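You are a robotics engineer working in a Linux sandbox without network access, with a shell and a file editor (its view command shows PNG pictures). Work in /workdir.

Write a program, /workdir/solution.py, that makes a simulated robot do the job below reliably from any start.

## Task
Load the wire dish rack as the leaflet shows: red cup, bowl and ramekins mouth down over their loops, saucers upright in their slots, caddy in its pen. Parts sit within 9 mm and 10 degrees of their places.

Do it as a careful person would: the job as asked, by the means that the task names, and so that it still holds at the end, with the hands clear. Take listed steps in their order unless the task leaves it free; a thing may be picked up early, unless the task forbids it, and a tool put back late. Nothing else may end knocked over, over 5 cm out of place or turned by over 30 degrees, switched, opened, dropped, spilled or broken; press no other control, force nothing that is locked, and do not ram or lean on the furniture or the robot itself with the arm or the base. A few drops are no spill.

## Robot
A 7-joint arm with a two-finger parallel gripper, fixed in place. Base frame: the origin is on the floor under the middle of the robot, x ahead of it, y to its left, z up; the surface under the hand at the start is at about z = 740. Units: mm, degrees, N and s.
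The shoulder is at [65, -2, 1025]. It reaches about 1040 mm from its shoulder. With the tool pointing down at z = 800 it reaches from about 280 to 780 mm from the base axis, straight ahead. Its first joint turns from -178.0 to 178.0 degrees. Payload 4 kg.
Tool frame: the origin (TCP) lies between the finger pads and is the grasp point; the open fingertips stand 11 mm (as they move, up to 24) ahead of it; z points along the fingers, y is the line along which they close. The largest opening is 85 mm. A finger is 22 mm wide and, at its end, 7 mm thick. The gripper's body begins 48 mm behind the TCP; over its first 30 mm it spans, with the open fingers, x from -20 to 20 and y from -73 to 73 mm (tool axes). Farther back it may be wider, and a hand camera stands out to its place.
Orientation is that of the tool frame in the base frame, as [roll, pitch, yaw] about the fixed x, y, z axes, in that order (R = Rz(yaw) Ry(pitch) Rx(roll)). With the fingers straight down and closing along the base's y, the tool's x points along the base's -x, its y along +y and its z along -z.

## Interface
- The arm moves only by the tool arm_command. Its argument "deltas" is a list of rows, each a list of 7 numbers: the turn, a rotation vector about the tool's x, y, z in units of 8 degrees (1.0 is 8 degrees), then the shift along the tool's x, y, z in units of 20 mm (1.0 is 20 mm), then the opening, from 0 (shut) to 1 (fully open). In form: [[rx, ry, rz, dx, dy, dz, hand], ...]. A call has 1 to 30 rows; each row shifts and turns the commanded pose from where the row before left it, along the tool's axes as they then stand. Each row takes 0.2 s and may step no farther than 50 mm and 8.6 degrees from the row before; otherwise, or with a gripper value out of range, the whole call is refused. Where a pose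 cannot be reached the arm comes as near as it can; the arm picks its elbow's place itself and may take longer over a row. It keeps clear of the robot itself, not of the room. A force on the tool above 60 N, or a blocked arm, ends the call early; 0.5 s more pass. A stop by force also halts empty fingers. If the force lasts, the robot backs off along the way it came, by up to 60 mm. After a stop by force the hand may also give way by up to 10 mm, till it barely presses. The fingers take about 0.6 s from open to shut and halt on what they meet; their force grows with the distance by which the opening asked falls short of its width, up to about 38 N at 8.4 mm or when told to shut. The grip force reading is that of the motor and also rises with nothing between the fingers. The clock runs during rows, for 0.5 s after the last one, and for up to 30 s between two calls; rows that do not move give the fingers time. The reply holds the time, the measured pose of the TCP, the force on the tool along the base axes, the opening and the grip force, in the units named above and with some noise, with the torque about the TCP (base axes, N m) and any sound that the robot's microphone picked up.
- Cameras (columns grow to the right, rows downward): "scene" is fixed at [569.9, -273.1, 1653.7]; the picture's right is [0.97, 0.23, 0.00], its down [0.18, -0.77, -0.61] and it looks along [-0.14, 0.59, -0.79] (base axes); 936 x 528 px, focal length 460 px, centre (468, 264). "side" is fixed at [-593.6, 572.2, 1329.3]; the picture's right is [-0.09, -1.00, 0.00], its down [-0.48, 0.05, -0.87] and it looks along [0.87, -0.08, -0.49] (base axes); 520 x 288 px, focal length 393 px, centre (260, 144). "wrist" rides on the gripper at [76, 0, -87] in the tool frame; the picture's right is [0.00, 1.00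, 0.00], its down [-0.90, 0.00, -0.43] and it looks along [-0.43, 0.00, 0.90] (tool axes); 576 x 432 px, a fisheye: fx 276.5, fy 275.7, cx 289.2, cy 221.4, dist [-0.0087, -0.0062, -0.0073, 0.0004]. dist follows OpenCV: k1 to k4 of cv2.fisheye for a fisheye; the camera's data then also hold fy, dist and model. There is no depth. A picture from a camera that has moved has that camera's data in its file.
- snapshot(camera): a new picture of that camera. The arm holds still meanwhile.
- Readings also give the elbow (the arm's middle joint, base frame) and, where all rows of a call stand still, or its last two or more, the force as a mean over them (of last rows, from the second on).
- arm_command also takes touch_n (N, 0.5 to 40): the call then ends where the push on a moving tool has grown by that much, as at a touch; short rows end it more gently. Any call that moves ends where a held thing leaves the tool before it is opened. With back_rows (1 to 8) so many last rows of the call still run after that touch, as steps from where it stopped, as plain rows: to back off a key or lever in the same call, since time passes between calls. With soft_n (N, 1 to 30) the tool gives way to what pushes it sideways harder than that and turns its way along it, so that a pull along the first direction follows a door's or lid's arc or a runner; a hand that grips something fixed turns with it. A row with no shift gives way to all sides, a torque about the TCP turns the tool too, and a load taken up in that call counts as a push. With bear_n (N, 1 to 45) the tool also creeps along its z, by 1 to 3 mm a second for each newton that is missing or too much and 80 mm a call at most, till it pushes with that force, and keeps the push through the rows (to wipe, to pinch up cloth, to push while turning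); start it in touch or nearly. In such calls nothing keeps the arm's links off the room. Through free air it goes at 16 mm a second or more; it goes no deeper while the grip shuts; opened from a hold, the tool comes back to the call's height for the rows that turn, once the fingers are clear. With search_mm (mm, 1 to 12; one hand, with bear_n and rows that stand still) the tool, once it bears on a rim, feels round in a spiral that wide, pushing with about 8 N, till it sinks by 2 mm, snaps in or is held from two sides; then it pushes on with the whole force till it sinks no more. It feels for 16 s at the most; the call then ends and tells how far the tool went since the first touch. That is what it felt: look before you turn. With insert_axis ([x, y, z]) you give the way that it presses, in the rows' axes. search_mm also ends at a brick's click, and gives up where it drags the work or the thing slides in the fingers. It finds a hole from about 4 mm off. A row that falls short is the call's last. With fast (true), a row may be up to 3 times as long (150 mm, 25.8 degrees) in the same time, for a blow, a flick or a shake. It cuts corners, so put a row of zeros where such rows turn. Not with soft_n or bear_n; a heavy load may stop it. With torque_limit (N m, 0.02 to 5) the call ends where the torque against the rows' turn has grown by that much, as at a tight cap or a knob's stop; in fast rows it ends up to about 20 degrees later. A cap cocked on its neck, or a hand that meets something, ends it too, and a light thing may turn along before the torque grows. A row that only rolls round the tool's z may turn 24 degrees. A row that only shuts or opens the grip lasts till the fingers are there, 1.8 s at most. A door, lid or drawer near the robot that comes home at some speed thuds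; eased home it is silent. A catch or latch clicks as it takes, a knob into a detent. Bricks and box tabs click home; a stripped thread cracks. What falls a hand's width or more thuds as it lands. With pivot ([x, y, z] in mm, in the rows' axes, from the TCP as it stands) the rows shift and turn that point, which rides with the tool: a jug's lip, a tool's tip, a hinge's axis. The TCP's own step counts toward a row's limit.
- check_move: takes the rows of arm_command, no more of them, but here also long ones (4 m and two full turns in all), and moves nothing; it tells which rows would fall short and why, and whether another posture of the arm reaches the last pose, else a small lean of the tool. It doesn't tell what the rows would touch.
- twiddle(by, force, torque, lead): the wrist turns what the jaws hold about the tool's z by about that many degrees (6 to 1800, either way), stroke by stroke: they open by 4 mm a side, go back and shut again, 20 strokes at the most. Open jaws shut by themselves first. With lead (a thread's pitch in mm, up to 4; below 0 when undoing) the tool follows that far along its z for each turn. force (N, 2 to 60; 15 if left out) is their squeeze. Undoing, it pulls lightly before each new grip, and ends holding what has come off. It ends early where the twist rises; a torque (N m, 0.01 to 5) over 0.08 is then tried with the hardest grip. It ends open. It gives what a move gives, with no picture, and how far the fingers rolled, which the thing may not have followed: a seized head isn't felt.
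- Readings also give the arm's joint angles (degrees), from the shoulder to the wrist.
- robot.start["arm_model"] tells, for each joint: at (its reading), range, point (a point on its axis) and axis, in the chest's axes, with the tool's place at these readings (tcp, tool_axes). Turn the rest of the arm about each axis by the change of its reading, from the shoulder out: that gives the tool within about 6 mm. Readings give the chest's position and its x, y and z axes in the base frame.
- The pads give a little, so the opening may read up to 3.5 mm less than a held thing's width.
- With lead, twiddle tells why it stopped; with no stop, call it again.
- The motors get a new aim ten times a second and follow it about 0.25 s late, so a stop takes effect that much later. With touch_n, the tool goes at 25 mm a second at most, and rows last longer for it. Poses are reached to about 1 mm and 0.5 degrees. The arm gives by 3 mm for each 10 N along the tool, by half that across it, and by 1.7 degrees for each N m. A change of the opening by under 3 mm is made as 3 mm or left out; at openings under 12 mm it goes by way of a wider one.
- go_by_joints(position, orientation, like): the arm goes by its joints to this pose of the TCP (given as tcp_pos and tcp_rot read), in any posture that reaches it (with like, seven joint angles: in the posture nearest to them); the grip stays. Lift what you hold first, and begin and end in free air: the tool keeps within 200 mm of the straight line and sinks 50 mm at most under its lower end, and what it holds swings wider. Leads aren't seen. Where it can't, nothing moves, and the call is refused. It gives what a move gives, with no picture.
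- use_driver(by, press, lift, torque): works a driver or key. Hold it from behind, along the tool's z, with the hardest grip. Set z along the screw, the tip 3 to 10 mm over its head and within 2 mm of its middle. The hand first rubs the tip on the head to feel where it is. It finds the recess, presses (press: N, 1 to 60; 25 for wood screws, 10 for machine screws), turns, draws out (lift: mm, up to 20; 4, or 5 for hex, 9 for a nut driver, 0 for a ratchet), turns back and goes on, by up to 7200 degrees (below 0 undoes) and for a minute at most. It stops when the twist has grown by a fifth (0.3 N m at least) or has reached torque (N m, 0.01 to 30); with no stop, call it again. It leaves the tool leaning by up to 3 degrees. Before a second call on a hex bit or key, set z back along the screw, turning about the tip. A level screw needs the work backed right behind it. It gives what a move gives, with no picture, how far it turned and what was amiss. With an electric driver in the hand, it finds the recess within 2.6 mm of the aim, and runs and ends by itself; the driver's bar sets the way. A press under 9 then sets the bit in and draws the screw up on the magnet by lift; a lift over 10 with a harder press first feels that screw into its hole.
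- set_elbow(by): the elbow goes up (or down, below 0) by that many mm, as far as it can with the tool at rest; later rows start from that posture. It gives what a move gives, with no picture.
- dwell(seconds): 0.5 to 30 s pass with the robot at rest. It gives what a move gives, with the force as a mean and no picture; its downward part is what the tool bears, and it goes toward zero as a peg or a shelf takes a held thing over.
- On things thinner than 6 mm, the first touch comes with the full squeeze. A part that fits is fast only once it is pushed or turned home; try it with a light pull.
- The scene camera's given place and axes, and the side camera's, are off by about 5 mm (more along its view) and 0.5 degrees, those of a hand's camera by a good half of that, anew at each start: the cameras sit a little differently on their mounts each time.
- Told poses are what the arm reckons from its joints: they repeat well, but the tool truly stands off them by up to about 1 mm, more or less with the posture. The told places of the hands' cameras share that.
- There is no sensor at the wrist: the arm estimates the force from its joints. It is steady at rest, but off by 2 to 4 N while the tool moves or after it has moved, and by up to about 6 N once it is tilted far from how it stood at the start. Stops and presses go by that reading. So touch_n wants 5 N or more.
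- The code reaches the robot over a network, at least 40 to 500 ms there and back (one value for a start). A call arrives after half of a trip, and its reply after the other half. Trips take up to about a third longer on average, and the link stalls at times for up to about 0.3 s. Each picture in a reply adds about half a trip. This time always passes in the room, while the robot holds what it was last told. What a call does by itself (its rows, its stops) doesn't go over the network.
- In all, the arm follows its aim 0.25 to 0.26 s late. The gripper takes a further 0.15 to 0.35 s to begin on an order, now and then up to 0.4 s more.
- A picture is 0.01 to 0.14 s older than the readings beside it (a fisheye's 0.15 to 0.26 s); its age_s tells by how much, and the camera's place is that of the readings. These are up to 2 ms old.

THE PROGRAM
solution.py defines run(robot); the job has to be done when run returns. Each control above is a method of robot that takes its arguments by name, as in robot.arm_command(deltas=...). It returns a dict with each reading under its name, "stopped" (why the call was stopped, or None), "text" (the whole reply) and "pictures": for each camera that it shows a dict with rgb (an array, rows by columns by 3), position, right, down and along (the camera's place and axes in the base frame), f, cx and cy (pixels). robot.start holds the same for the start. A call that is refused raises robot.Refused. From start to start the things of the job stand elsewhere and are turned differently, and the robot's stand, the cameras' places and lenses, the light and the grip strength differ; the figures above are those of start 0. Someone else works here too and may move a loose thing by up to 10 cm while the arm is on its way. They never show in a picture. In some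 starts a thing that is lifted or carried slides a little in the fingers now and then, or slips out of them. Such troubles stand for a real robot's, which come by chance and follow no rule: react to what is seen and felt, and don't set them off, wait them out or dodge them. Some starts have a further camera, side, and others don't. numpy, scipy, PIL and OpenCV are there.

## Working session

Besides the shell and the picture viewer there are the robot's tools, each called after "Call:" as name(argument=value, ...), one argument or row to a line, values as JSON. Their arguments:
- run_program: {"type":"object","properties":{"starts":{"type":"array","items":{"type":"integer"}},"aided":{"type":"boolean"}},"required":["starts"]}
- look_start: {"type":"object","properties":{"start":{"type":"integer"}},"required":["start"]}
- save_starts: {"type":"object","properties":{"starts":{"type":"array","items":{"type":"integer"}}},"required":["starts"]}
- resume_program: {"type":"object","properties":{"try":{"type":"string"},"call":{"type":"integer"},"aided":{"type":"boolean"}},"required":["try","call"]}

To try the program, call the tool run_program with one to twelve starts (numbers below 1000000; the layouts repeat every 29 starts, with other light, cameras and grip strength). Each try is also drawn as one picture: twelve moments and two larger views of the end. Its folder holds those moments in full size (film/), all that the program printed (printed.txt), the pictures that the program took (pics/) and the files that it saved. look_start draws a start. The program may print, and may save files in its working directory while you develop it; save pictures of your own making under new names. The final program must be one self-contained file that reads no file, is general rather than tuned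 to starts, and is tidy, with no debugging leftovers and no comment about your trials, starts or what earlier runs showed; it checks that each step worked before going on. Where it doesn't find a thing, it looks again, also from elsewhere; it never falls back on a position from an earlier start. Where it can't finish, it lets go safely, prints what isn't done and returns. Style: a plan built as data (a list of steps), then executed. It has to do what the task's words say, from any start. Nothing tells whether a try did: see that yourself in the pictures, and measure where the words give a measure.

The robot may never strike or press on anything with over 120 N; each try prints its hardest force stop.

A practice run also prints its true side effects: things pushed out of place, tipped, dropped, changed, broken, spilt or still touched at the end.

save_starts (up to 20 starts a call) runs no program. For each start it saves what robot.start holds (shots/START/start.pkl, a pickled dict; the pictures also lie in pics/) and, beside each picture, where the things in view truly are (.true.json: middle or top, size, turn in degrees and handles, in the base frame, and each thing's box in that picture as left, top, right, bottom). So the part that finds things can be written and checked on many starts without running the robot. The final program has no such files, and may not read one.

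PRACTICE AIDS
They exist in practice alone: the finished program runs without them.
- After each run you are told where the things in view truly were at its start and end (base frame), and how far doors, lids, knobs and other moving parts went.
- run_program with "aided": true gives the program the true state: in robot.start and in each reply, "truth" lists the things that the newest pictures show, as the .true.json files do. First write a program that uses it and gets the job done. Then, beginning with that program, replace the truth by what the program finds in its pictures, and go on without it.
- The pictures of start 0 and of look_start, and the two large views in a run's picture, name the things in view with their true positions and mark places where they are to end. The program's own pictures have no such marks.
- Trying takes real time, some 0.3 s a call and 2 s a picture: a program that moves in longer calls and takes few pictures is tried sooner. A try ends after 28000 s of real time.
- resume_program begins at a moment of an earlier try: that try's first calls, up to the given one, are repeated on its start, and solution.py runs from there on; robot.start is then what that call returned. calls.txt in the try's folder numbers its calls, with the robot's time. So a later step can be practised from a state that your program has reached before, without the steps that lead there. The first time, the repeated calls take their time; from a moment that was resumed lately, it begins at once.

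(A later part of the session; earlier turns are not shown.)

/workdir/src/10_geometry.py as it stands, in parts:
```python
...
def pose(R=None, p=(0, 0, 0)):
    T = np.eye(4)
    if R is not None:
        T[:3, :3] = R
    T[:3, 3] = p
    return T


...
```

View /workdir/runs/008_start3/film.png

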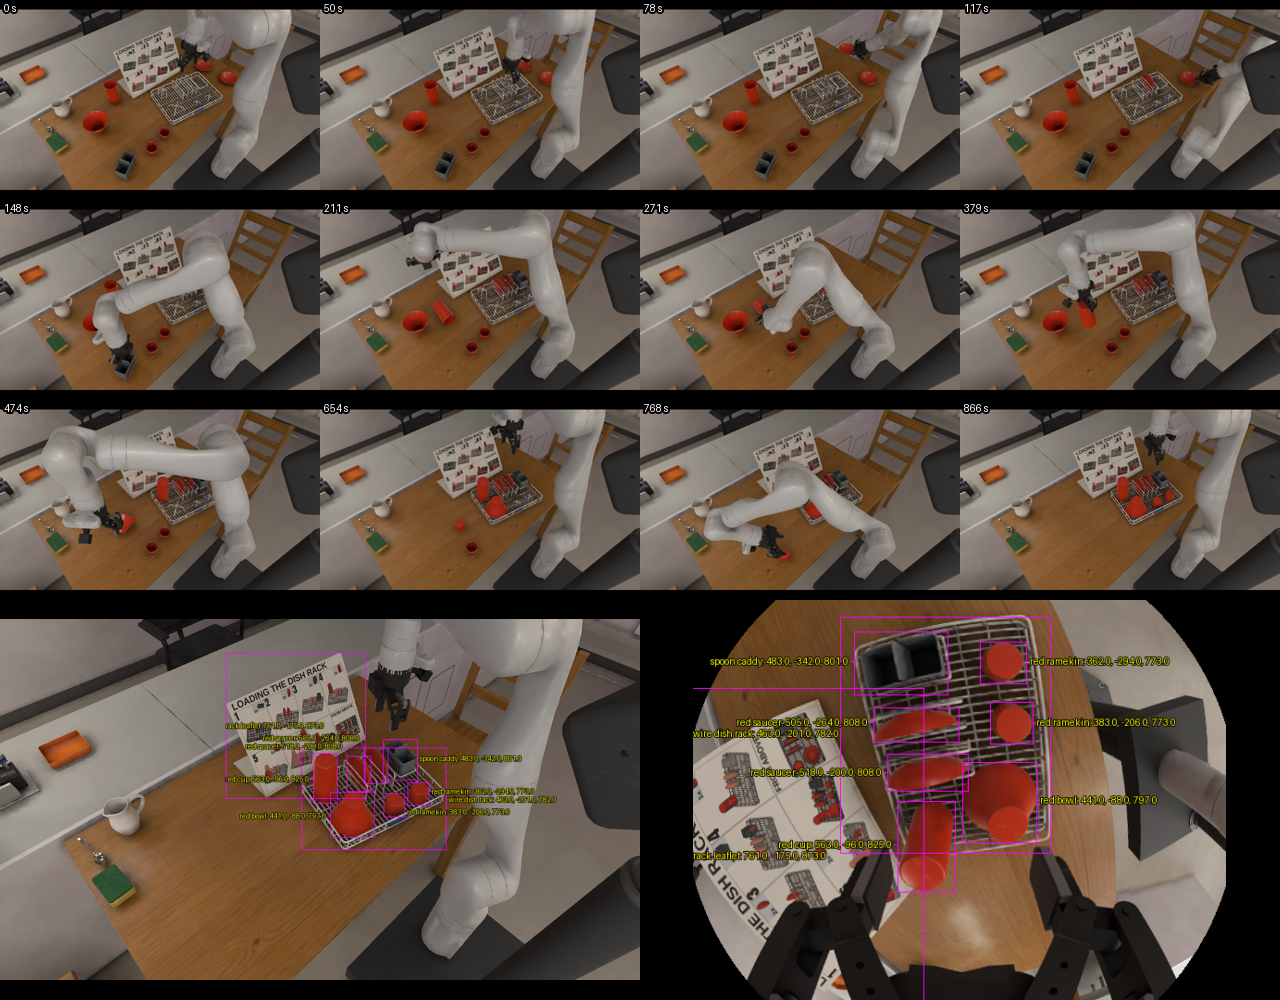

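```bash
cd /workdir && cat > lg.sh <<'EOF'
#!/bin/sh
# compact log: lg.sh RUN FROM TO
awk -v a=${2:-0} -v b=${3:-99999} '{n=substr($1,2)+0; if (n>=a && n<=b) print}' runs/$1/log.txt | grep -v -e 'reach none' -e ' 1120\. \]' -e ' 960\. \]' -e 'follow_rack rack sup 0\.[89]' -e 'confirm .* sup \(1\.00\|0\.[89]\)' -e '\] approach' -e 'fingers (85,)' -e '\] release' -e '\] lower' | sed -e 's/ cpu .*//' -e 's/; the commanded pose.*\[\] / /' -e 's/the force on the tool changed by as much as was asked/touch/' -e 's/   */ /g' -e 's/measure_grip/MG/' -e 's/ [0-9]*s\]/]/' | cut -c1-150
EOF
chmod +x lg.sh; ./lg.sh 008_start5 70 470
```

```text
[70] confirm saucer sup 0.78 vis 0.79 d 4.1 2.7 err [-0.1 0. 1.4] tilt 89/87 
[70] load caddy
[70] pick caddy caddy
[71] reach cost 0.3 site [419.6 232.1 739.9] q [ 33. 22. 0. 99. -0. 58. -41.] dq 1
[72] follow caddy sup 0.98 vis 1.00 d 0.2 0.9 err [-0.6 1.1 -0.3] tilt 0/0 
[74] follow caddy sup 0.95 vis 0.91 d 0.6 0.1 err [-0. 1.1 -0. ] tilt 0/0 
[76] follow caddy sup 0.85 vis 0.77 d 0.6 0.0 err [-0.6 1.2 0.2] tilt 0/0 
[77] fingers (0,) -> 4.0
[79] MG caddy sup 0.93 vis 0.74 d 1.0 1.0 err [-0.3 1. 0.6] tilt 1/0 w 4.0
[79] seat caddy
[84] reach cost 0.4 site [ 508.6 -401.4 752.8] q [-42. 44. -0. 62. 0. 74. -53.] dq 3
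[85] MG caddy sup 0.82 vis 0.73 d 0.9 1.1 err [0.9 0.4 0.4] tilt 1/1 w 4.0
[88] MG caddy sup 0.77 vis 0.74 d 6.4 5.3 err [ 0.4 -3. 0.9] tilt 5/0 w 4.0
[89] STOP arm_command stopped in row 6: touch F [1.0, -0.1, -1.3] w 4.0
[90] MG caddy sup 0.71 vis 0.74 d 0.5 0.4 err [ 0.2 -3.1 0.6] tilt 3/2 w 4.0
[92] MG caddy sup 0.68 vis 0.75 d 2.5 4.0 err [ 0.2 -5.3 -0. ] tilt 7/3 w 4.0
[94] STOP arm_command stopped in row 7: touch F [1.4, 0.5, -2.8] w 4.0
[95] MG caddy sup 0.64 vis 0.79 d 2.3 3.7 err [ 0.2 -8.2 -0.6] tilt 4/9 w 4.0
[97] MG caddy sup 0.72 vis 0.74 d 7.6 12.1 err [0.7 0.2 0.4] tilt 8/10 w 4.0
[100] MG caddy sup 0.70 vis 0.74 d 1.7 3.3 err [ 0.8 -2.1 0.3] tilt 3/3 w 4.0
[101] STOP arm_command stopped in row 9: touch F [0.2, 1.5, -2.8] w 4.0
[102] MG caddy sup 0.66 vis 0.74 d 0.9 1.1 err [ 0. -0.8 -0.3] tilt 0/4 w 4.0
[104] MG caddy sup 0.74 vis 0.75 d 1.8 3.1 err [ 0.5 -3.1 -0. ] tilt 3/4 w 4.0
[106] STOP arm_command stopped in row 6: touch F [0.4, 1.0, -1.4] w 4.0
[107] MG caddy sup 0.72 vis 0.74 d 2.0 3.3 err [ 0.7 -1.3 0.4] tilt 3/7 w 4.0
[109] MG caddy sup 0.79 vis 0.74 d 1.6 3.1 err [ 0.4 -0. 0.4] tilt 6/7 w 4.0
[112] MG caddy sup 0.78 vis 0.74 d 3.3 5.8 err [ 0.9 -3.1 0.3] tilt 6/1 w 4.0
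[113] STOP arm_command stopped in row 7: touch F [0.3, -1.0, -0.5] w 4.0
[114] MG caddy sup 0.69 vis 0.74 d 0.8 1.4 err [ 0.8 -3. 0.5] tilt 3/3 w 4.0
[116] MG caddy sup 0.69 vis 0.75 d 2.7 3.9 err [ 0.1 -4.6 -0.2] tilt 6/3 w 4.0
[118] STOP arm_command stopped in row 6: touch F [0.1, 0.0, -1.8] w 4.0
[119] MG caddy sup 0.70 vis 0.74 d 5.5 8.5 err [-0.2 0.5 0.3] tilt 9/9 w 4.0
[121] MG caddy sup 0.77 vis 0.74 d 0.8 1.1 err [0. 0.3 0.1] tilt 8/9 w 4.0
[121] !! lower Trouble('the caddy does not come down in its place')
[121] recover 
[123] MG caddy sup 0.74 vis 0.74 d 0.4 1.3 err [-0.2 0.3 0.8] tilt 9/9 w 4.0
[123] lay
[124] reach cost 1.2 site [ 344. -540. 740.] q [-62. 48. -0. 62. -0. 69. -37.] dq 0
[125] MG caddy sup 0.93 vis 0.70 d 0.5 0.4 err [0.1 0.6 0.4] tilt 0/0 w 4.0
[128] MG caddy sup 0.97 vis 0.74 d 0.3 0.1 err [0.7 0.9 0.8] tilt 0/0 w 4.0
[129] fingers (10.0, 30) -> 29.9
[130] follow caddy sup 0.97 vis 0.71 d 1.5 0.3 err [0.5 0.7 0.3] tilt 0/0 
[132] survey
[148] confirm saucer sup 0.74 vis 1.00 d 1.2 2.7 err [0. 0.2 0.2] tilt 86/87 
[148] pick caddy caddy
[149] reach cost 0.3 site [ 343.8 -541.6 740.4] q [-62. 46. 0. 56. 0. 78. -37.] dq 2
[150] follow caddy sup 0.99 vis 1.00 d 1.4 0.1 err [0.9 1.2 0.5] tilt 0/0 
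[152] follow caddy sup 0.99 vis 0.91 d 1.5 0.2 err [ 0.1 -0.1 0.4] tilt 0/0 
[154] follow caddy sup 0.96 vis 0.69 d 0.9 0.2 err [0.5 0.6 0.7] tilt 0/0 
[155] fingers (0,) -> 4.0
[157] MG caddy sup 0.93 vis 0.68 d 0.4 0.2 err [0.2 0.7 0.7] tilt 0/0 w 4.0
[157] seat caddy
[158] reach cost 0.1 site [ 507.6 -403.2 753. ] q [-42. 45. -0. 59. 0. 76. -52.] dq 1
[159] MG caddy sup 0.83 vis 0.73 d 0.4 0.4 err [0. 0.5 1.3] tilt 0/0 w 4.0
[162] MG caddy sup 0.75 vis 0.73 d 0.2 0.3 err [0.3 0.5 1.3] tilt 0/1 w 4.0
[164] MG caddy sup 0.65 vis 0.73 d 0.6 0.9 err [0.8 0.1 1.2] tilt 1/0 w 4.0
[165] fingers (10.0, 30) -> 29.9
[168] confirm caddy sup 0.66 vis 1.00 d 0.8 2.1 err [ 0. -0.6 1.4] tilt 3/0 
[168] load cup
[168] pick cup cup
[169] reach cost 0.5 site [622.2 88.9 740.2] q [ 33. 29. 0. 112. 73. 41. -122.] dq 1
[170] follow cup sup 1.00 vis 0.65 d 0.9 0.0 err [-0.6 1.9 0.4] tilt 0/0 
[172] follow cup sup 1.00 vis 1.00 d 0.8 0.0 err [0.1 1.9 0.8] tilt 0/0 
[174] follow cup sup 1.00 vis 0.76 d 0.5 0.0 err [0.3 1.6 1.1] tilt 0/0 
[175] fingers (0,) -> 70.6
[177] MG cup sup 0.98 vis 0.70 d 3.2 2.5 err [-1.5 3.2 1.6] tilt 3/1 w 69.8
[177] lay
[179] reach cost 0.8 site [606.3 99.5 771.4] q [-20. 62. 0. 59. -34. 84. -48.] dq 1
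[180] MG cup sup 1.00 vis 0.86 d 16.9 14.7 err [ 0.8 -4.5 7.8] tilt 103/96 w 69.8
[180] follow ramekin sup 0.82 vis 0.96 d 28.4 0.0 err [-2.5 0.9 -0.3] tilt 0/0 
[181] reach cost 0.5 site [606.3 99.5 771.4] q [-15. 55. 0. 68. -25. 71. -55.] dq 0
[182] MG cup sup 1.00 vis 0.84 d 3.5 3.2 err [-3.4 -3.5 9.1] tilt 88/82 w 69.8
[185] MG cup sup 0.98 vis 0.81 d 4.2 3.4 err [-7.1 -2.6 0.8] tilt 87/88 w 69.5
[186] fingers (75.5, 85) -> 85.3
[187] follow cup sup 0.99 vis 0.93 d 3.7 5.8 err [ 0.5 -0.9 0.7] tilt 88/88 
[187] pick cup cup
[189] follow cup sup 1.00 vis 1.00 d 2.0 0.4 err [0.4 0.7 0.3] tilt 88/88 
[191] fingers (0,) -> 63.7
[193] MG cup sup 1.00 vis 0.84 d 0.6 0.3 err [-0. 2. -0.] tilt 88/88 w 63.7
[193] lay
[197] reach cost 0.4 site [618.9 27.7 886. ] q [-18. 55. 0. 61. -39. 90. -53.] dq 0
[198] MG cup sup 1.00 vis 0.78 d 1.4 0.2 err [ 0.3 0. -0.7] tilt 180/180 w 63.7
[201] MG cup sup 1.00 vis 0.81 d 0.7 0.1 err [0.7 0. 0.1] tilt 180/180 w 63.7
[202] fingers (69.7, 85) -> 85.3
[203] follow cup sup 0.99 vis 0.94 d 0.5 0.0 
[203] pick cup cup
[205] follow cup sup 1.00 vis 1.00 d 1.2 0.0 
[206] fingers (0,) -> 63.4
[207] STOP arm_command stopped in row 4: the held thing left the tool F [-0.8, -0.4, -2.0] w 3.2
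[207] !! pick Trouble('the cup slipped out of the fingers')
[207] recover 
[209] survey
[225] confirm saucer sup 0.70 vis 1.00 d 0.1 0.2 err [-0.1 0.2 0.1] tilt 86/87 
[225] confirm caddy sup 0.68 vis 0.90 d 1.8 3.6 err [-0.7 0.6 0.3] tilt 2/0 
[225] pick cup cup
[226] reach cost 0.2 site [620.2 30.2 885.9] q [ 3. 39. -0. 71. -0. 70. -75.] dq 0
[227] follow cup sup 1.00 vis 1.00 d 0.6 0.0 err [0.4 0.7 0.2] tilt 180/180 
[229] follow cup sup 1.00 vis 1.00 d 0.6 0.0 err [0.4 1.2 0.4] tilt 180/180 
[231] follow cup sup 1.00 vis 1.00 d 0.5 0.0 err [0.6 1.3 0.8] tilt 180/180 
[232] fingers (0,) -> 61.9
[234] MG cup sup 1.00 vis 0.80 d 0.2 0.5 err [0.5 1.2 1.2] tilt 179/180 w 61.9
[234] seat cup
[237] reach cost 0.1 site [ 549.5 -147.9 899. ] q [-17. 31. 0. 78. -0. 72. -59.] dq 2
[238] MG cup sup 1.00 vis 0.76 d 0.5 0.3 err [1. 1. 0.6] tilt 180/180 w 61.9
[238] follow_rack rack sup 1.00 vis 0.43 d 0.2 0.0 err [0.4 0.4 1. ] tilt 0/0 
[241] MG cup sup 1.00 vis 0.77 d 0.4 0.2 err [1.1 0.6 0.8] tilt 180/179 w 61.9
[243] MG cup sup 0.96 vis 0.81 d 0.5 0.4 err [1. 0.7 1.7] tilt 180/179 w 61.9
[244] fingers (67.9, 85) -> 85.3
[247] load bowl
[247] pick bowl bowl
[248] reach cost 0.2 site [719.6 255.5 740.1] q [ 9. 34. -0. 86. -27. 41. -34.] dq 1
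[249] follow bowl sup 0.99 vis 1.00 d 0.9 0.0 err [-0.1 1.1 -0.1] tilt 0/0 
[251] follow bowl sup 0.99 vis 0.92 d 0.7 0.0 err [-0. 0.4 -0.1] tilt 0/0 
[253] follow bowl sup 0.90 vis 0.85 d 0.7 0.0 err [-0.5 -0.1 -0.4] tilt 0/0 
[254] fingers (0,) -> 4.0
[256] MG bowl sup 0.94 vis 0.67 d 3.0 0.8 err [0.3 0.7 0.6] tilt 1/1 w 4.0
[256] lay
[258] reach cost 2.3 site [539.9 243.9 766. ] q [ 2. 52. 0. 67. -35. 85. -141.] dq 1
[259] MG bowl sup 0.98 vis 0.71 d 4.7 3.8 err [0.4 0.2 0.4] tilt 67/66 w 2.9
[262] MG bowl sup 0.98 vis 0.72 d 0.3 0.3 err [0.2 0.7 0.1] tilt 68/68 w 2.9
[263] fingers (8.9, 28) -> 28.1
[264] follow bowl sup 0.99 vis 0.85 d 5.5 2.5 err [0.3 0.1 0.8] tilt 68/67 
[265] pick bowl bowl
[268] reach cost 0.5 site [542.1 246.8 766.1] q [ 59. 55. 0. 71. 51. 91. -133.] dq 1
[269] follow bowl sup 1.00 vis 0.73 d 3.2 0.2 err [-0.2 3.2 0.5] tilt 68/67 
[271] follow bowl sup 0.99 vis 1.00 d 2.1 0.0 err [0.1 1.1 0.4] tilt 68/67 
[273] follow bowl sup 0.96 vis 1.00 d 1.1 0.0 err [-0.1 2.2 0.7] tilt 68/67 
[274] fingers (0,) -> 67.3
[276] MG bowl sup 0.98 vis 0.85 d 1.4 1.7 err [ 0.2 1.7 -0.6] tilt 66/68 w 67.3
[276] lay
[280] reach cost 0.6 site [560.5 208.2 829. ] q [ -2. 61. 0. 63. -44. 91. -44.] dq 1
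[281] MG bowl sup 0.99 vis 0.92 d 6.8 3.9 err [ 0.5 0. -0.6] tilt 176/175 w 64.4
[284] MG bowl sup 0.99 vis 0.91 d 0.6 1.5 err [ 0.4 0.5 -0.7] tilt 179/180 w 64.4
[285] fingers (70.4, 85) -> 85.3
[286] follow bowl sup 1.00 vis 1.00 d 1.0 0.0 
[286] pick bowl bowl
[288] follow bowl sup 1.00 vis 1.00 d 1.7 0.0 
[289] fingers (0,) -> 63.4
[291] MG bowl sup 1.00 vis 0.71 d 0.8 1.2 err [-0.3 0.9 1.9] tilt 179/180 w 63.4
[291] seat bowl
[293] reach cost 0.4 site [ 427.1 -160.1 841.9] q [-24. 21. 0. 104. -0. 57. -11.] dq 1
[294] MG bowl sup 1.00 vis 0.71 d 2.0 0.5 err [0.2 0.5 2.3] tilt 179/179 w 61.6
[297] MG bowl sup 0.98 vis 0.70 d 0.7 0.5 err [0.4 0.2 2.3] tilt 179/178 w 61.6
[298] STOP arm_command stopped in row 12: touch F [0.2, 0.1, -0.9] w 61.6
[299] MG bowl sup 0.93 vis 0.76 d 1.1 0.9 err [0.8 1. 1.9] tilt 179/180 w 61.6
[300] fingers (67.6, 85) -> 85.3
[303] load first ramekin
[303] pick ramekin first ramekin
[305] reach cost 1.2 site [368.8 -9.8 740.1] q [ 70. 32. 37. 116. 25. 64. -134.] dq 0
[306] follow ramekin sup 1.00 vis 1.00 d 1.5 0.0 err [0.6 1.7 0.3] tilt 0/0 
[308] follow ramekin sup 1.00 vis 1.00 d 0.6 0.0 err [0.7 1.8 0.8] tilt 0/0 
[310] follow ramekin sup 1.00 vis 0.96 d 0.5 0.0 err [0.8 1.8 1.4] tilt 0/0 
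[311] fingers (0,) -> 57.2
[313] MG ramekin sup 0.95 vis 0.69 d 0.5 1.2 err [0.3 2.4 2. ] tilt 1/0 w 57.2
[313] lay
[317] reach cost 1.6 site [533.1 109. 765.3] q [-13. 42. 0. 106. -52. 48. -46.] dq 1
[318] MG ramekin sup 1.00 vis 0.69 d 3.2 1.4 err [ 0.2 -0.7 0.2] tilt 83/83 w 56.5
[321] MG ramekin sup 0.98 vis 0.69 d 0.1 0.1 err [ 0.7 -0.9 0.4] tilt 85/85 w 56.5
[322] fingers (62.5, 76) -> 76.3
[323] follow ramekin sup 1.00 vis 0.88 d 5.9 1.0 err [ 0.2 -0.8 0.5] tilt 85/85 
[323] pick ramekin first ramekin
[325] follow ramekin sup 0.94 vis 1.00 d 2.2 0.8 err [0.3 1.4 0.6] tilt 85/85 
[327] fingers (0,) -> 56.2
[329] MG ramekin sup 0.97 vis 0.74 d 1.3 1.1 err [ 0.4 0.6 -0.3] tilt 84/86 w 56.2
[329] lay
[333] reach cost 0.5 site [529.5 88.4 782. ] q [-14. 51. 0. 90. -42. 67. -39.] dq 0
[334] MG ramekin sup 0.00 vis 0.00 d 0.0 0.0 err [ 0.9 -0.3 0.2] tilt 180/178 w 56.2
[337] MG ramekin sup 0.00 vis 0.00 d 0.0 0.0 err [ 0.6 -0.3 -0.2] tilt 180/179 w 55.4
[338] fingers (61.4, 76) -> 76.3
[339] follow ramekin sup 0.00 vis 0.00 d 0.0 0.0 
[339] pick ramekin first ramekin
[341] follow ramekin sup 1.00 vis 1.00 d 2.3 0.0 
[343] fingers (0,) -> 54.7
[345] MG ramekin sup 1.00 vis 0.58 d 3.1 2.6 err [ 1.2 -0.5 3.4] tilt 177/180 w 54.7
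[345] seat first ramekin
[347] reach cost 0.5 site [ 389.7 -285.3 795.1] q [ -39. 30. -0. 101. 3. 51. -135.] dq 2
[348] MG ramekin sup 0.35 vis 0.60 d 16.0 6.4 err [-21.9 3.2 -11. ] tilt 174/148 w 57.2
[348] follow_rack rack sup 0.29 vis 0.38 d 1.7 0.7 err [ 8.1 38. 1.1] tilt 0/0 
[348] follow_rack rack sup 0.17 vis 0.32 d 0.2 0.1 err [ 8.4 38. 1.1] tilt 0/0 
[348] !! seat Trouble('the rack is not where it was')
[348] recover 
[349] MG ramekin sup 0.35 vis 0.61 d 14.8 6.3 err [-21.1 2.9 -10.1] tilt 174/148 w 57.2
[349] lay
[351] reach cost 1.4 site [ 314.2 -509.7 782. ] q [ -62. 48. -0. 77. 3. 56. -100.] dq 2
[352] MG ramekin sup 0.95 vis 0.70 d 10.2 27.7 err [-0.3 0.1 1.3] tilt 152/152 w 56.5
[355] MG ramekin sup 0.93 vis 0.71 d 1.1 0.9 err [-1.7 -0.4 1.7] tilt 179/180 w 56.5
[356] fingers (62.5, 72) -> 72.0
[357] follow ramekin sup 0.95 vis 1.00 d 1.9 0.0 
[359] survey
[369] follow_rack rack sup 0.24 vis 0.33 d 0.3 0.9 
[369] follow_rack rack sup 0.17 vis 0.31 d 0.2 0.7 
[375] confirm saucer sup 0.63 vis 0.96 d 1.3 1.3 
[375] confirm caddy sup 0.69 vis 0.90 d 2.2 1.8 
[375] confirm bowl sup 0.03 vis 0.91 d 3.3 1.2 
[375] pick ramekin first ramekin
[376] reach cost 0.2 site [ 314.4 -511.3 782.5] q [-64. 41. -0. 69. -0. 71. -62.] dq 2
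[377] follow ramekin sup 0.99 vis 1.00 d 1.4 0.0 
[379] follow ramekin sup 0.94 vis 1.00 d 0.8 0.0 
[381] follow ramekin sup 1.00 vis 1.00 d 1.8 0.0 
[382] fingers (0,) -> 54.7
[384] MG ramekin sup 1.00 vis 0.58 d 2.3 2.7 err [-0.2 -1.6 3.9] tilt 177/180 w 54.7
[384] seat first ramekin
[386] reach cost 0.5 site [ 383. -318.5 794.7] q [ -43. 31. -0. 98. 3. 52. -129.] dq 1
[387] MG ramekin sup 0.68 vis 0.43 d 0.7 0.5 err [-1.7 -0.4 4. ] tilt 180/177 w 54.7
[387] follow_rack rack sup 0.65 vis 0.41 d 0.2 0.1 err [-0.5 1. 0.8] tilt 0/0 
[389] STOP arm_command stopped in row 10: touch F [-1.3, 1.3, -2.8] w 54.7
[390] MG ramekin sup 0.67 vis 0.51 d 0.5 3.4 err [-0.7 0.3 3. ] tilt 177/178 w 54.7
[392] MG ramekin sup 0.67 vis 0.46 d 0.5 0.4 err [-1. 0.3 3.3] tilt 176/178 w 54.7
[394] STOP arm_command stopped in row 6: touch F [0.3, 1.5, -3.1] w 54.7
[395] MG ramekin sup 0.70 vis 0.48 d 0.4 0.2 err [-1. -0.2 2.7] tilt 180/177 w 54.7
[397] MG ramekin sup 0.73 vis 0.44 d 0.7 0.1 err [-0.9 0.2 3.9] tilt 180/177 w 54.7
[399] STOP arm_command stopped in row 8: touch F [0.9, 1.6, -2.6] w 54.7
[400] MG ramekin sup 0.67 vis 0.46 d 0.6 2.4 err [-1.4 -0.4 3.5] tilt 177/178 w 54.7
[402] MG ramekin sup 0.74 vis 0.45 d 0.7 0.9 err [-1.5 -0.8 3.8] tilt 176/177 w 54.7
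[404] STOP arm_command stopped in row 8: touch F [-0.3, 0.5, -1.0] w 54.7
[405] MG ramekin sup 0.76 vis 0.53 d 1.0 2.5 err [-1.4 -0.1 3.5] tilt 177/176 w 54.7
[407] MG ramekin sup 0.85 vis 0.47 d 2.1 5.9 err [-3.2 0. 5.2] tilt 177/176 w 54.7
[409] STOP arm_command stopped in row 7: touch F [-0.7, 1.4, -1.2] w 54.7
[410] MG ramekin sup 0.77 vis 0.55 d 0.8 1.2 err [-1.5 -0.2 4.2] tilt 179/174 w 54.7
[412] MG ramekin sup 0.82 vis 0.46 d 0.3 1.2 err [-1.2 0.1 3.7] tilt 178/174 w 54.7
[414] STOP arm_command stopped in row 6: touch F [-1.6, 0.7, -1.2] w 54.7
[415] MG ramekin sup 0.79 vis 0.57 d 1.2 2.7 err [-2.3 0.3 4.5] tilt 177/176 w 54.7
[417] MG ramekin sup 0.78 vis 0.47 d 0.5 0.5 err [-2.5 0.2 4.3] tilt 178/176 w 54.7
[417] !! lower Trouble('the ramekin does not come down in its place')
[417] recover 
[419] MG ramekin sup 0.76 vis 0.43 d 0.7 0.9 err [-1.6 0.3 4.2] tilt 179/176 w 54.7
[419] lay
[421] reach cost 1.4 site [ 314. -539.7 782. ] q [-63. 50. -0. 73. 4. 55. -79.] dq 3
[422] MG ramekin sup 0.98 vis 0.57 d 0.6 2.5 err [-1.7 -1.7 4.4] tilt 178/176 w 54.7
[424] STOP arm_command stopped in row 8: touch F [0.7, 2.3, -1.2] w 54.7
[425] MG ramekin sup 1.00 vis 0.59 d 1.0 2.9 err [-0.6 -0.7 3.4] tilt 177/180 w 54.7
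[426] fingers (60.7, 72) -> 72.0
[427] follow ramekin sup 1.00 vis 1.00 d 1.9 0.0 err [0.5 0.3 0.6] tilt 180/180 
[429] survey
[439] follow_rack rack sup 0.66 vis 0.40 d 0.3 0.0 err [0.4 1. 0.7] tilt 0/0 
[445] follow_rack rack sup 0.72 vis 0.60 d 0.1 0.0 err [0.6 0.6 1.1] tilt 0/0 
[445] confirm saucer sup 0.63 vis 1.00 d 0.2 0.4 err [0.1 0.1 0. ] tilt 86/86 
[445] confirm caddy sup 0.70 vis 0.90 d 0.2 0.1 err [-0.1 1.2 0.5] tilt 3/0 
[445] pick ramekin first ramekin
[446] reach cost 0.2 site [ 314.9 -538.2 782.6] q [-65. 44. -0. 62. -0. 74. -85.] dq 2
[447] follow ramekin sup 1.00 vis 1.00 d 0.6 0.0 err [0.5 1.1 0.7] tilt 180/180 
[449] follow ramekin sup 0.98 vis 1.00 d 0.5 0.0 err [0.2 0.9 1.1] tilt 180/180 
[451] follow ramekin sup 1.00 vis 1.00 d 0.9 0.0 err [-0.5 0.8 1.5] tilt 180/180 
[452] fingers (0,) -> 53.6
[454] MG ramekin sup 1.00 vis 0.58 d 2.7 4.9 err [-2.2 -0.9 3.5] tilt 175/180 w 53.6
[454] seat first ramekin
[456] reach cost 0.4 site [ 383. -318.5 795.1] q [ -42. 33. -0. 96. 4. 55. -130.] dq 3
[457] MG ramekin sup 0.74 vis 0.51 d 4.1 7.4 err [-4.4 -1.3 6.8] tilt 173/175 w 53.6
[457] follow_rack rack sup 0.72 vis 0.40 d 0.2 0.0 err [0.2 0.5 1.1] tilt 0/0 
[459] STOP arm_command stopped in row 12: touch F [0.7, 1.7, -3.4] w 53.6
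[460] MG ramekin sup 0.74 vis 0.58 d 0.8 1.4 err [-3.3 -0.3 5.9] tilt 179/168 w 53.6
[462] MG ramekin sup 0.79 vis 0.62 d 1.5 2.9 err [-4.9 0.4 7.8] tilt 178/168 w 53.6
[464] STOP arm_command stopped in row 6: touch F [1.6, 1.1, -2.4] w 53.6
[465] MG ramekin sup 0.88 vis 0.59 d 1.7 3.6 err [-3. 0. 6.2] tilt 176/166 w 53.6
[467] MG ramekin sup 0.82 vis 0.56 d 0.6 1.7 err [-3.7 -0.5 7.1] tilt 178/166 w 53.6
[469] STOP arm_command stopped in row 7: touch F [1.2, 2.0, -1.6] w 53.6
[470] MG ramekin sup 0.89 vis 0.65 d 2.0 3.0 err [-5. 0.1 8.4] tilt 177/168 w 53.6
```

```bash
cd /workdir && ./lg.sh 008_start12 60 420 | grep -v -e 'follow .* sup \(1\.00\|0\.9\).* d [012]\.' -e 'fingers ([1-9]' -e '\] pick' | head -170
```

```text
[74] reach cost 1.1 site [ 297.2 -432.5 739.7] q [-99. 23. 0. 115. -53. 54. 34.] dq 1
[80] fingers (0,) -> 4.4
[82] MG saucer sup 0.99 vis 0.63 d 1.6 1.1 err [-0.1 0. -0.4] tilt 1/1 w 4.4
[82] seat second saucer
[86] reach cost 0.8 site [ 503.1 -177.4 808.8] q [ 12. 32. 0. 103. 54. 69. -43.] dq 0
[87] MG saucer sup 1.00 vis 0.42 d 1.2 0.3 err [-0. -0.5 -0.6] tilt 90/90 w 4.4
[90] MG saucer sup 0.89 vis 0.43 d 0.3 0.7 err [-0.7 0.1 -0.7] tilt 91/91 w 4.4
[92] MG saucer sup 0.70 vis 0.50 d 3.0 2.1 err [0.4 1.3 1.8] tilt 92/90 w 4.4
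[96] confirm saucer sup 0.79 vis 0.77 d 5.6 2.6 err [-0.6 -1.6 0.3] tilt 89/86 
[96] load caddy
[97] reach cost 0.3 site [418.7 330.9 740.7] q [ 43. 30. 0. 87. -0. 63. -25.] dq 1
[103] fingers (0,) -> 3.9
[105] MG caddy sup 0.94 vis 0.73 d 1.1 0.9 err [-0.8 0.3 -0.8] tilt 0/0 w 3.9
[105] seat caddy
[107] STOP go_by_joints the held thing left the tool; the commanded pose is now the measured one ['heard: thud'] F [0.3, -0.9, 1.8] w 0.0
[107] !! reach Trouble('the caddy slipped out of the fingers')
[107] recover 
[109] survey
[125] confirm saucer sup 0.72 vis 1.00 d 1.1 3.3 err [-0.2 -0.8 -0.4] tilt 86/86 
[125] recover 
[127] survey
[143] confirm saucer sup 0.74 vis 1.00 d 0.8 0.1 err [-0.5 -0.5 -1.1] tilt 86/86 
[143] recover 
[145] survey
[161] confirm saucer sup 0.74 vis 1.00 d 0.1 0.2 err [-0.5 -0.6 -1.2] tilt 86/86 
[161] recover 
[163] survey
[179] confirm saucer sup 0.76 vis 1.00 d 0.5 0.3 err [-0.5 -0.3 -0.8] tilt 86/86 
[179] load cup
[180] reach cost 0.3 site [777.5 178.8 740.4] q [ 32. 47. -0. 73. 55. 50. -96.] dq 1
[186] fingers (0,) -> 70.8
[188] MG cup sup 0.98 vis 0.73 d 2.6 2.2 err [-2.1 2.2 2. ] tilt 2/0 w 70.8
[188] lay
[192] reach cost 2.1 site [491.5 207.2 771.4] q [ -8. 57. 0. 71. -32. 81. -39.] dq 2
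[193] MG cup sup 1.00 vis 0.69 d 2.6 2.3 err [ 0.8 -0.9 -0.9] tilt 90/91 w 69.9
[193] follow ramekin sup 0.40 vis 1.00 d 0.9 0.0 err [-1.8 -0.4 0.2] tilt 0/0 
[193] !! lay Trouble('the ramekin is not where it was')
[193] recover 
[194] MG cup sup 1.00 vis 0.70 d 2.5 2.4 err [ 1.3 -0.7 1.3] tilt 93/92 w 69.9
[194] follow ramekin sup 0.40 vis 1.00 d 1.7 0.0 err [-3.1 -0. 0.2] tilt 0/0 
[195] MG cup sup 1.00 vis 0.70 d 0.8 0.7 err [ 1.4 -0.4 1.1] tilt 94/92 w 69.9
[195] follow ramekin sup 0.41 vis 1.00 d 2.1 0.0 err [-3.6 0.8 0.2] tilt 0/0 
[196] MG cup sup 1.00 vis 0.70 d 0.3 0.3 err [ 1.1 -0.6 1.2] tilt 94/92 w 69.9
[196] follow ramekin sup 0.41 vis 1.00 d 2.5 0.0 err [-4. 0.9 0.2] tilt 0/0 
[200] reach cost 0.5 site [493.9 205.7 834.7] q [ 50. 42. 0. 83. 37. 80. -123.] dq 3
[201] MG cup sup 1.00 vis 0.61 d 0.6 1.0 err [-0.7 3.1 1.8] tilt 12/9 w 69.7
[202] STOP arm_command stopped in row 12: the force on the tool passed its limit at 60 N (the readings are from after the stop); the [] F [-2.7, 2.6, 
[202] !! approach Trouble('stopped in row 12: the force on the tool passed its limit at 60 N (the readings are from after the stop); the commanded pos
[202] recover 
[204] MG cup sup 0.44 vis 0.48 d 19.9 15.4 err [ 3.9 23.2 27.2] tilt 32/53 w 85.1
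[204] lay
[208] reach cost 1.1 site [491.5 207.2 771.4] q [ -6. 55. 0. 74. -30. 77. -40.] dq 0
[209] MG cup sup 0.02 vis 0.93 d 4.3 7.0 err [ 8.2 -167.7 42.7] tilt 95/88 w 85.1
[209] follow ramekin sup 0.40 vis 1.00 d 3.6 0.0 err [-5. 1.4 0.2] tilt 0/0 
[209] !! lay Trouble('the ramekin is not where it was')
[210] MG cup sup 0.01 vis 0.93 d 1.9 7.7 err [ 5.7 -164.3 43.7] tilt 96/88 w 85.1
[210] follow ramekin sup 0.41 vis 1.00 d 3.8 0.0 err [-5.1 1.6 0.2] tilt 0/0 
[211] MG cup sup 0.08 vis 0.93 d 11.0 5.9 err [ 9.8 -171.6 37.4] tilt 94/88 w 85.1
[211] follow ramekin sup 0.41 vis 1.00 d 3.8 0.0 err [-5.1 1.6 0.2] tilt 0/0 
[215] reach cost 0.6 site [491.7 207.1 816. ] q [ 54. 42. 0. 88. 43. 78. -133.] dq 1
[216] MG cup sup 0.00 vis 0.63 d 0.0 0.0 err [-43.1 -78. 104.5] tilt 5/88 w 85.1
[216] follow cup sup 0.03 vis 0.55 d 11.3 0.0 err [-53.7 -74. 104.5] tilt 5/88 
[216] !! approach Trouble('the cup is not where it was')
[216] recover 
[217] MG cup sup 0.03 vis 0.48 d 3.2 1.3 err [-43.8 -76.4 107.2] tilt 3/88 w 85.1
[217] lay
[221] reach cost 0.8 site [491.5 207.2 771.4] q [ -6. 55. 0. 74. -30. 77. -40.] dq 0
[222] MG cup sup 0.01 vis 0.93 d 3.1 5.5 err [ 4.9 -163.8 43.7] tilt 94/88 w 85.1
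[222] follow ramekin sup 0.41 vis 1.00 d 1.3 0.0 err [-2.8 0.5 0.2] tilt 0/0 
[222] !! lay Trouble('the ramekin is not where it was')
[223] MG cup sup 0.00 vis 0.82 d 0.0 0.0 err [ 6.1 -165.5 46. ] tilt 88/88 w 85.1
[223] follow ramekin sup 0.41 vis 1.00 d 2.0 0.0 err [-3.5 0.7 0.2] tilt 0/0 
[224] MG cup sup 0.03 vis 0.93 d 2.5 9.3 err [ 6.5 -165.4 43.5] tilt 97/88 w 85.1
[224] follow ramekin sup 0.41 vis 1.00 d 2.4 0.0 err [-3.8 0.9 0.2] tilt 0/0 
[228] reach cost 0.6 site [491.5 206.7 816.7] q [ 54. 41. 0. 88. 43. 78. -134.] dq 1
[229] MG cup sup 0.03 vis 0.52 d 9.9 5.5 err [-47.3 -73.7 97.5] tilt 1/88 w 85.1
[229] follow cup sup 0.00 vis 0.63 d 0.0 0.0 err [-43.5 -79. 104.9] tilt 5/88 
[229] !! approach Trouble('the cup is not where it was')
[229] recover 
[230] MG cup sup 0.00 vis 0.58 d 0.0 0.0 err [-43.5 -79. 104.9] tilt 5/88 w 85.1
[230] lay
[234] reach cost 0.8 site [491.5 207.2 771.4] q [ -6. 55. 0. 74. -30. 77. -40.] dq 1
[235] MG cup sup 0.02 vis 0.83 d 4.3 3.4 err [ 6. -164.2 41.3] tilt 92/88 w 85.1
[235] follow ramekin sup 0.40 vis 1.00 d 1.0 0.0 err [-2.3 -0.1 0.2] tilt 0/0 
[235] !! lay Trouble('the ramekin is not where it was')
[236] MG cup sup 0.03 vis 0.94 d 3.7 8.4 err [ 6.5 -164.7 41.9] tilt 97/88 w 85.1
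[236] follow ramekin sup 0.40 vis 1.00 d 3.3 0.0 err [-4.6 1.5 0.2] tilt 0/0 
[237] MG cup sup 0.03 vis 0.93 d 6.2 7.3 err [ 8.9 -168.3 41.2] tilt 96/88 w 85.1
[237] follow ramekin sup 0.39 vis 1.00 d 2.9 0.0 err [-4.3 1.1 0.2] tilt 0/0 
[237] load bowl
[238] reach cost 0.2 site [628.6 281. 740.4] q [ 8. 30. -0. 92. -33. 47. -11.] dq 1
[239] MG cup sup 0.07 vis 0.58 d 2.0 0.8 err [ 39.9 -77.3 142.2] tilt 56/88 w 85.1
[239] follow bowl sup 0.97 vis 0.65 d 4.9 0.0 err [ 0.5 -0.8 -0.1] tilt 0/0 
[240] !! approach Trouble('the cup slipped out of the fingers')
[240] recover 
[243] survey
[259] confirm saucer sup 0.75 vis 1.00 d 0.2 0.1 err [-0.5 -0.6 -0.8] tilt 86/86 
[260] reach cost 0.4 site [632.1 280.8 740.2] q [ 9. 28. -0. 96. -33. 42. -18.] dq 2
[266] fingers (0,) -> 3.9
[268] MG bowl sup 0.95 vis 0.70 d 3.0 2.0 err [ 0.2 -0.4 0.5] tilt 2/2 w 3.9
[268] lay
[272] reach cost 2.9 site [595.2 103.4 766. ] q [ 36. 53. 0. 64. 36. 86. -37.] dq 0
[273] MG bowl sup 0.98 vis 0.70 d 0.8 0.5 err [0.2 1.1 0.3] tilt 68/67 w 3.9
[275] STOP arm_command stopped in row 8: touch F [-0.8, 1.1, 3.7] w 2.8
[276] MG bowl sup 0.99 vis 0.72 d 3.1 1.1 err [0.3 0.8 0. ] tilt 68/68 w 2.8
[278] follow bowl sup 0.99 vis 0.83 d 8.5 2.0 err [-0.5 1. 0.8] tilt 68/67 
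[282] reach cost 1.3 site [602.1 104.1 766.1] q [-20. 58. 0. 65. -50. 94. 131.] dq 3
[283] follow cup sup 1.00 vis 0.86 d 31.6 0.8 err [-0.3 -0.2 0.7] tilt 88/88 
[284] reach cost 0.4 site [601.4 102.4 765.9] q [-20. 57. 0. 65. -50. 94. 131.] dq 3
[288] STOP arm_command stopped in row 4: touch F [-1.7, -0.9, 1.0] w 85.1
[288] !! approach Trouble("stopped in row 4: touch; the commanded pose now lies on the row's line, as far along as the tool got")
[288] recover 
[291] survey
[307] confirm saucer sup 0.76 vis 1.00 d 0.2 0.0 err [-0.4 -0.5 -0.9] tilt 86/86 
[308] reach cost 1.6 site [602.2 102.9 766.1] q [-20. 58. 0. 64. -50. 95. 131.] dq 4
[312] STOP arm_command stopped in row 4: touch F [-0.8, -1.2, 0.6] w 85.1
[312] !! approach Trouble("stopped in row 4: touch; the commanded pose now lies on the row's line, as far along as the tool got")
[312] recover 
[315] survey
[331] confirm saucer sup 0.74 vis 1.00 d 0.4 0.1 err [-0.4 -0.5 -0.5] tilt 86/86 
[332] reach cost 1.6 site [600.7 103.8 766.2] q [-20. 58. 0. 65. -50. 94. 131.] dq 3
[336] STOP arm_command stopped in row 4: touch F [-0.8, -0.3, -0.1] w 85.1
[336] !! approach Trouble("stopped in row 4: touch; the commanded pose now lies on the row's line, as far along as the tool got")
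[336] recover 
[339] survey
[355] confirm saucer sup 0.75 vis 1.00 d 0.4 0.2 err [-0.2 -0.7 -0.8] tilt 86/86 
[355] load first ramekin
[356] reach cost 0.8 site [423.7 88.7 740.5] q [ 45. 41. 0. 89. 32. 88. -147.] dq 0
[360] STOP arm_command stopped in row 8: touch F [-2.2, 0.8, 4.9] w 76.4
[360] !! approach Trouble("stopped in row 8: touch; the commanded pose now lies on the row's line, as far along as the tool got")
[360] recover 
[363] survey
[379] confirm saucer sup 0.74 vis 1.00 d 0.1 0.1 err [-0.3 -0.7 -0.8] tilt 86/86 
[380] reach cost 0.8 site [424.2 89.5 740.2] q [ 45. 41. 0. 89. 32. 89. -147.] dq 1
[384] STOP arm_command stopped in row 8: touch F [-1.2, 1.0, 0.7] w 76.4
[384] !! approach Trouble("stopped in row 8: touch; the commanded pose now lies on the row's line, as far along as the tool got")
[384] recover 
[387] survey
[403] confirm saucer sup 0.75 vis 1.00 d 0.9 0.1 err [-0.4 -0.3 -1.6] tilt 86/86 
[404] reach cost 0.8 site [424.1 89.4 740.3] q [ 45. 41. 0. 89. 32. 89. -147.] dq 1
[410] fingers (0,) -> 57.3
[412] MG ramekin sup 0.95 vis 0.69 d 1.5 3.3 err [0.1 1.1 2.4] tilt 3/0 w 57.3
[412] lay
[414] reach cost 1.3 site [434.4 104.6 765.3] q [-13. 39. 0. 112. -41. 51. -35.] dq 0
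[415] MG ramekin sup 1.00 vis 0.63 d 0.8 1.0 err [ 0.1 -1.9 1.5] tilt 84/82 w 57.3
[415] follow bowl sup 0.53 vis 0.74 d 4.2 0.6 err [-3.7 -3.5 0.5] tilt 68/68 
[417] STOP arm_command stopped in row 7: touch F [-1.8, -1.0, 1.0] w 57.3
[418] MG ramekin sup 1.00 vis 0.51 d 0.3 1.1 err [ 0.8 -2.3 1.6] tilt 85/82 w 57.3
[420] MG ramekin sup 1.00 vis 0.58 d 0.4 0.9 err [-0. -1.8 1.3] tilt 85/82 w 57.3
[420] follow bowl sup 0.40 vis 0.64 d 5.9 0.7 err [-5.3 -4.3 0.6] tilt 68/68 
[420] !! lower Trouble('the bowl is not where it was')
[420] recover 
```

```bash
cd /workdir && for s in 12 5 3; do ls -l --time-style=full-iso runs/008_start$s/ | awk '{print $7,$9}' | sort | sed -n '2p;$p'; ls runs/008_start$s/rec*.pkl | wc -l; du -sh runs/008_start$s; done; df -h . | tail -1; head -5 runs/008_start12/calls.txt; ./lg.sh 008_start12 421 999 | grep -e STOP -e '!!' -e 'load' -e 'MG.* d [0-9][0-9]' | grep -v 'approach Trouble("stopped' | cut -c1-130 | head -70
```

```text
00:00:00.000000000 calls.txt
02:53:05.683412767 film
352
373M	runs/008_start12
00:00:00.000000000 calls.txt
02:35:06.339367243 film
246
258M	runs/008_start5
00:00:00.000000000 calls.txt
02:27:08.311347080 film
158
174M	runs/008_start3
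/dev/vda        252G  2.8G   79G   4% /
1 1.1 s arm_command
2 2.1 s arm_command
3 15.8 s go_by_joints
4 15.8 s snapshot
5 18.4 s go_by_joints
[427] STOP arm_command stopped in row 12: the arm was blocked (hand on something outside); the commanded pose is now the measured 
[427] !! approach Trouble('stopped in row 12: the arm was blocked (hand on something outside); the commanded pose is now the measu
[429] MG ramekin sup 0.13 vis 0.96 d 19.5 0.4 err [-32.9 48.5 152.4] tilt 59/0 w 75.9
[440] !! lay Trouble('the ramekin is not where it was')
[459] load second ramekin
[473] STOP arm_command stopped in row 8: touch F [-0.4, -0.4, 3.4] w 55.9
[474] !! lower Trouble('the bowl is not where it was')
[479] STOP go_by_joints the held thing left the tool; the commanded pose is now the measured one ['heard: thud'] F [-1.3, 0.1, 1.6
[479] !! reach Trouble('the ramekin slipped out of the fingers')
[508] STOP arm_command stopped in row 4: the held thing left the tool F [-2.0, 1.8, 0.3] w 30.4
[508] !! pick Trouble('the ramekin slipped out of the fingers')
[544] STOP arm_command stopped in row 8: touch F [-2.2, 0.1, 2.3] w 54.1
[545] MG ramekin sup 0.21 vis 0.71 d 11.9 2.6 err [11.2 -2.1 6.8] tilt 178/179 w 54.1
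[547] !! lay Trouble('the ramekin is not where it was')
[572] load first saucer
[572] load second saucer
[572] load caddy
[644] load cup
[664] !! pick Trouble('the cup moved from between the fingers')
[705] load bowl
[705] !! approach Trouble('there is no clear way to the bowl')
[723] !! approach Trouble('there is no clear way to the bowl')
[741] !! approach Trouble('there is no clear way to the bowl')
[759] !! approach Trouble('there is no clear way to the bowl')
[777] load first ramekin
[782] STOP arm_command stopped in row 6: touch F [-0.6, 1.2, 1.4] w 82.3
[817] STOP arm_command stopped in row 11: touch F [-1.7, 0.2, 1.9] w 54.1
[822] load second ramekin
[839] STOP arm_command stopped in row 9: touch F [-1.7, -1.8, 2.8] w 56.4
[851] STOP go_by_joints the held thing left the tool; the commanded pose is now the measured one ['heard: thud'] F [-2.1, 2.6, -0.
[851] !! reach Trouble('the ramekin slipped out of the fingers')
[852] STOP arm_command ['heard: thud, thud'] F [-1.6, 2.1, -0.6] w 75.9
```

```bash
cd /workdir && cat devlib.py; cat dry.py
```

```text
import glob, json, pickle, sys, os
from PIL import Image
exec(''.join(open(f).read() for f in sorted(glob.glob('/workdir/src/*.py'))))
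np.set_printoptions(precision=2,suppress=True,linewidth=160)
CAM=pose(Rotation.from_matrix(np.array([[0,1,0],[-0.9026,0,-0.4304],[-0.4304,0,0.9026]]).T).as_matrix(),[76,0,-87])
def loadpic(path):
    c=json.load(open(path.replace('.png','.json')))
    for k in ('position','right','down','along'): c[k]=np.array(c[k],float)
    c['rgb']=np.array(Image.open(path).convert('RGB')); return c
def wview(path,cam,opening=85):
    c=loadpic(path); T=pose(np.array([c['right'],c['down'],c['along']]).T,c['position'])@inverse(CAM)
    b=hand_balls(opening); b[:,:3]=apply(T,b[:,:3])
    v=View(c,cam,b ); v.tool=T; return v
def draw(v,things,S=2,mask=True,crop=None):
    im=v.raw.copy()
    if mask: im[v.open<.5]=im[v.open<.5]*[1,1,0]+[0,0,90]
    im=cv2.resize(im,None,fx=S,fy=S,interpolation=cv2.INTER_CUBIC)
    for shape,T in things:
        P,N=shape.contour(apply(inverse(T),v.eye[None])[0])
        for u in v.project(apply(T,P)):
            if abs(u).max()<5000: cv2.circle(im,(int((u[0]+.5)*S),int((u[1]+.5)*S)),1,(0,255,0),-1)
    if crop: im=im[crop[1]*S:crop[3]*S,crop[0]*S:crop[2]*S]
    return im
def grid(ims,cols,out='v/a.png'):
    h=max(i.shape[0] for i in ims); w=max(i.shape[1] for i in ims)
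    W=np.zeros((h*((len(ims)+cols-1)//cols),w*cols,3),np.uint8)
    for k,i in enumerate(ims): W[k//cols*h:k//cols*h+i.shape[0],k%cols*w:k%cols*w+i.shape[1]]=i
    Image.fromarray(W).save(out)
KINDS={'wire dish rack':RACK,'red cup':CUP,'red bowl':BOWL,'red ramekin':RAMEKIN,'red saucer':SAUCER,'spoon caddy':CADDY}
class FakeRobot:
    def __init__(self,start): self.start=start
def survey_data(n):
    start,log=pickle.load(open(f'/workdir/runs/006_start{n}/log.pkl','rb'))
    arm=Arm(FakeRobot(start)); V={'start':[arm.view(k,p) for k,p in start['pictures'].items()],'over':[],'rack':[]}
    for tag,cam,pic,T,op,q,tr in log:
        arm.T,arm.q,arm.opening=T,q,op; V[tag].append(arm.view(cam,pic))
    truth=[Thing(KINDS[t['name']],shift(*t['centre'][:2],740)@turn(Z,t['yaw'])) for t in start['truth'] if t['name'] in KINDS]
    return arm,V,truth
SH={s.name:s for s in (CUP,BOWL,RAMEKIN,SAUCER,CADDY)}
def rec(run,n):
    r=pickle.load(open(f'/workdir/runs/{run}/rec{n:03d}.pkl','rb'))
    cam=Camera(); cam.mount=r['mount']; cam.tones=r['tones']; cam.slack=1
    v=View(r['pic'],cam,carried(r['T'],hand_balls(np.clip(r['opening'],0,85))))
    r['view']=v; r['things']=[Thing(SH[k],T) for k,T in r['parts']]
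    if r['held'] is not None: r['things'][r['held']].T=r['T']@inverse(r['grip'])
    return r
def true_caddy(r):
    t=[t for t in r['truth'] if 'caddy' in t['name']][0]
    return shift(*t['centre'])@turn(Z,t['yaw'])@shift(0,0,-49)
from devlib import *
import time, traceback
class Sim:
    Refused=RuntimeError
    def __init__(self,start):
        self.start=start; self.chain=Chain(start); self.q=np.radians(start['joint angles']); self.T=tool_pose(start); self.w=85; self.L=None; self.travel=0; self.room=99
    def reply(self):
        r=self.chain.room(self.q); self.room=min(self.room,r)
        if r<3: print('   low room',np.degrees(self.q).round(),[f.name for f in traceback.extract_stack()[-6:-1]])
        return {'tcp_pos':self.T[:3,3],'tcp_rot':Rotation.from_matrix(self.T[:3,:3]).as_euler('xyz',degrees=True),'joint angles':np.degrees(self.q),'gripper_width':self.w,'ft_force':[0,0,0],'stopped':None}
    def go_by_joints(self,position,orientation,like):
        self.travel+=np.degrees(abs(np.radians(like)-self.q).max()); self.q=np.radians(like); self.T=self.chain.forward(self.q[None])[0][0]; return self.reply()
    def arm_command(self,deltas,**k):
        for r in deltas:
            self.T=self.T@pose(Rotation.from_rotvec(np.radians(np.array(r[:3])*8)).as_matrix(),np.array(r[3:6])*20)
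            self.q=self.chain.solve(self.q[None],self.T,3)[0][0]
            if r[6]>0: self.w=r[6]*85
            elif self.L.want: self.w=self.L.want
        self.T=self.chain.forward(self.q[None])[0][0]
        return self.reply()
def world(n):
    start=pickle.load(open(f'shots/{n}/start.pkl','rb')); sim=Sim(start); L=Loader(sim); sim.L=L
    tr={}
    for cam in ('scene','side','wrist'):
        for t in json.load(open(f'shots/{n}/pics/000_{cam}.true.json'))['things']: tr[(t['name'],tuple(t['centre']))]=t
    th=[Thing(KINDS[t['name']],shift(*t['centre'][:2],740)@turn(Z,t['yaw'])) for t in tr.values() if t['name'] in KINDS]
    L.scene.rack=[t for t in th if t.shape is RACK][0]; L.scene.parts=[t for t in th if t.shape is not RACK]
    lf=[t for t in tr.values() if 'leaflet' in t['name']]
    tab=L.scene.table; back=tab[:3,1]*np.sign(tab[:3,1]@tab[:3,3])
    T=shift(*lf[0]['centre'][:2],0)@turn(Z,lf[0]['yaw']) if lf else shift(*(L.scene.rack.T[:2,3]+back[:2]*(290 if abs(L.scene.rack.T[:3,0]@back)<.5 else 345)),0)@turn(Z,heading(back)+90)
    L.scene.clutter=[Thing(Prism(apply(T,corners((-210,-97,0),(210,97,0)))[:,:2],740,1015,.35),np.eye(4))]
    if os.path.exists(f'runs/006_start{n}/log.pkl'):
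        if not os.path.exists(f'v/clutter{n}.pkl'):
            arm,V,truth=survey_data(n); table=find_table(V['start']+V['over']); W=V['over'][:5]
            calibrate(truth,W+V['rack'],(14,10,7,5,3)); table=refine_table(table,W)
            pickle.dump((table,[c.shape.hull for c in find_clutter(W,V['over'][5:],table,truth)]),open(f'v/clutter{n}.pkl','wb'))
        L.scene.table,cl=pickle.load(open(f'v/clutter{n}.pkl','rb'))
        L.scene.clutter=[Thing(Prism(h[:,:2],740,h[:,2].max(),.35*(h[:,2].max()>1000)),np.eye(4)) for h in cl]
    return sim,L
if __name__=='__main__':
  for n in map(int,sys.argv[1:]):
    sim,L=world(n); out=[]; t0=time.time(); slow=[0]
    def look(target=None,rack=False):
        if L.held: L.held.T=L.arm.T@inverse(L.grip)
        return 0
    L.look=look; L.want=None
    fing=L.arm.fingers
    def fingers(*o):
        if o==(0,): L.want=sys._getframe(1).f_locals['way'].width
        return fing(*o)
    L.arm.fingers=fingers
    reach=L.reach
    def rc(*a):
        t=time.time(); c=reach(*a); slow[0]=max(slow[0],time.time()-t)
        if c: out.append(f'{c.cost:.1f}')
        elif a[0]: out.append(f'[-{len(L.planner.rank(a[0],L.scene.things(L.held,*a[1:]),L.arm.q))}]')
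        return c
    L.reach=rc
    for step in PLAN:
        out.append('|'+step.shape.name[:3])
        try:
            for k in range(6):
                if not L.sitter(step): L.advance(step)
            if not L.sitter(step): raise Trouble('loop')
        except Trouble as e:
            out.append('FAIL '+str(e))
            part=L.held or [p for p in L.scene.parts if p.shape is step.shape and not L.scene.in_rack(p)][0]
            part.T=L.scene.rack.T@step.seat; L.held=None; L.around=None; L.rise(300)
    print(n,' '.join(out),f'room {sim.room:.0f} travel {sim.travel:.0f} t {time.time()-t0:.0f} slow {slow[0]:.1f}',flush=True)
```

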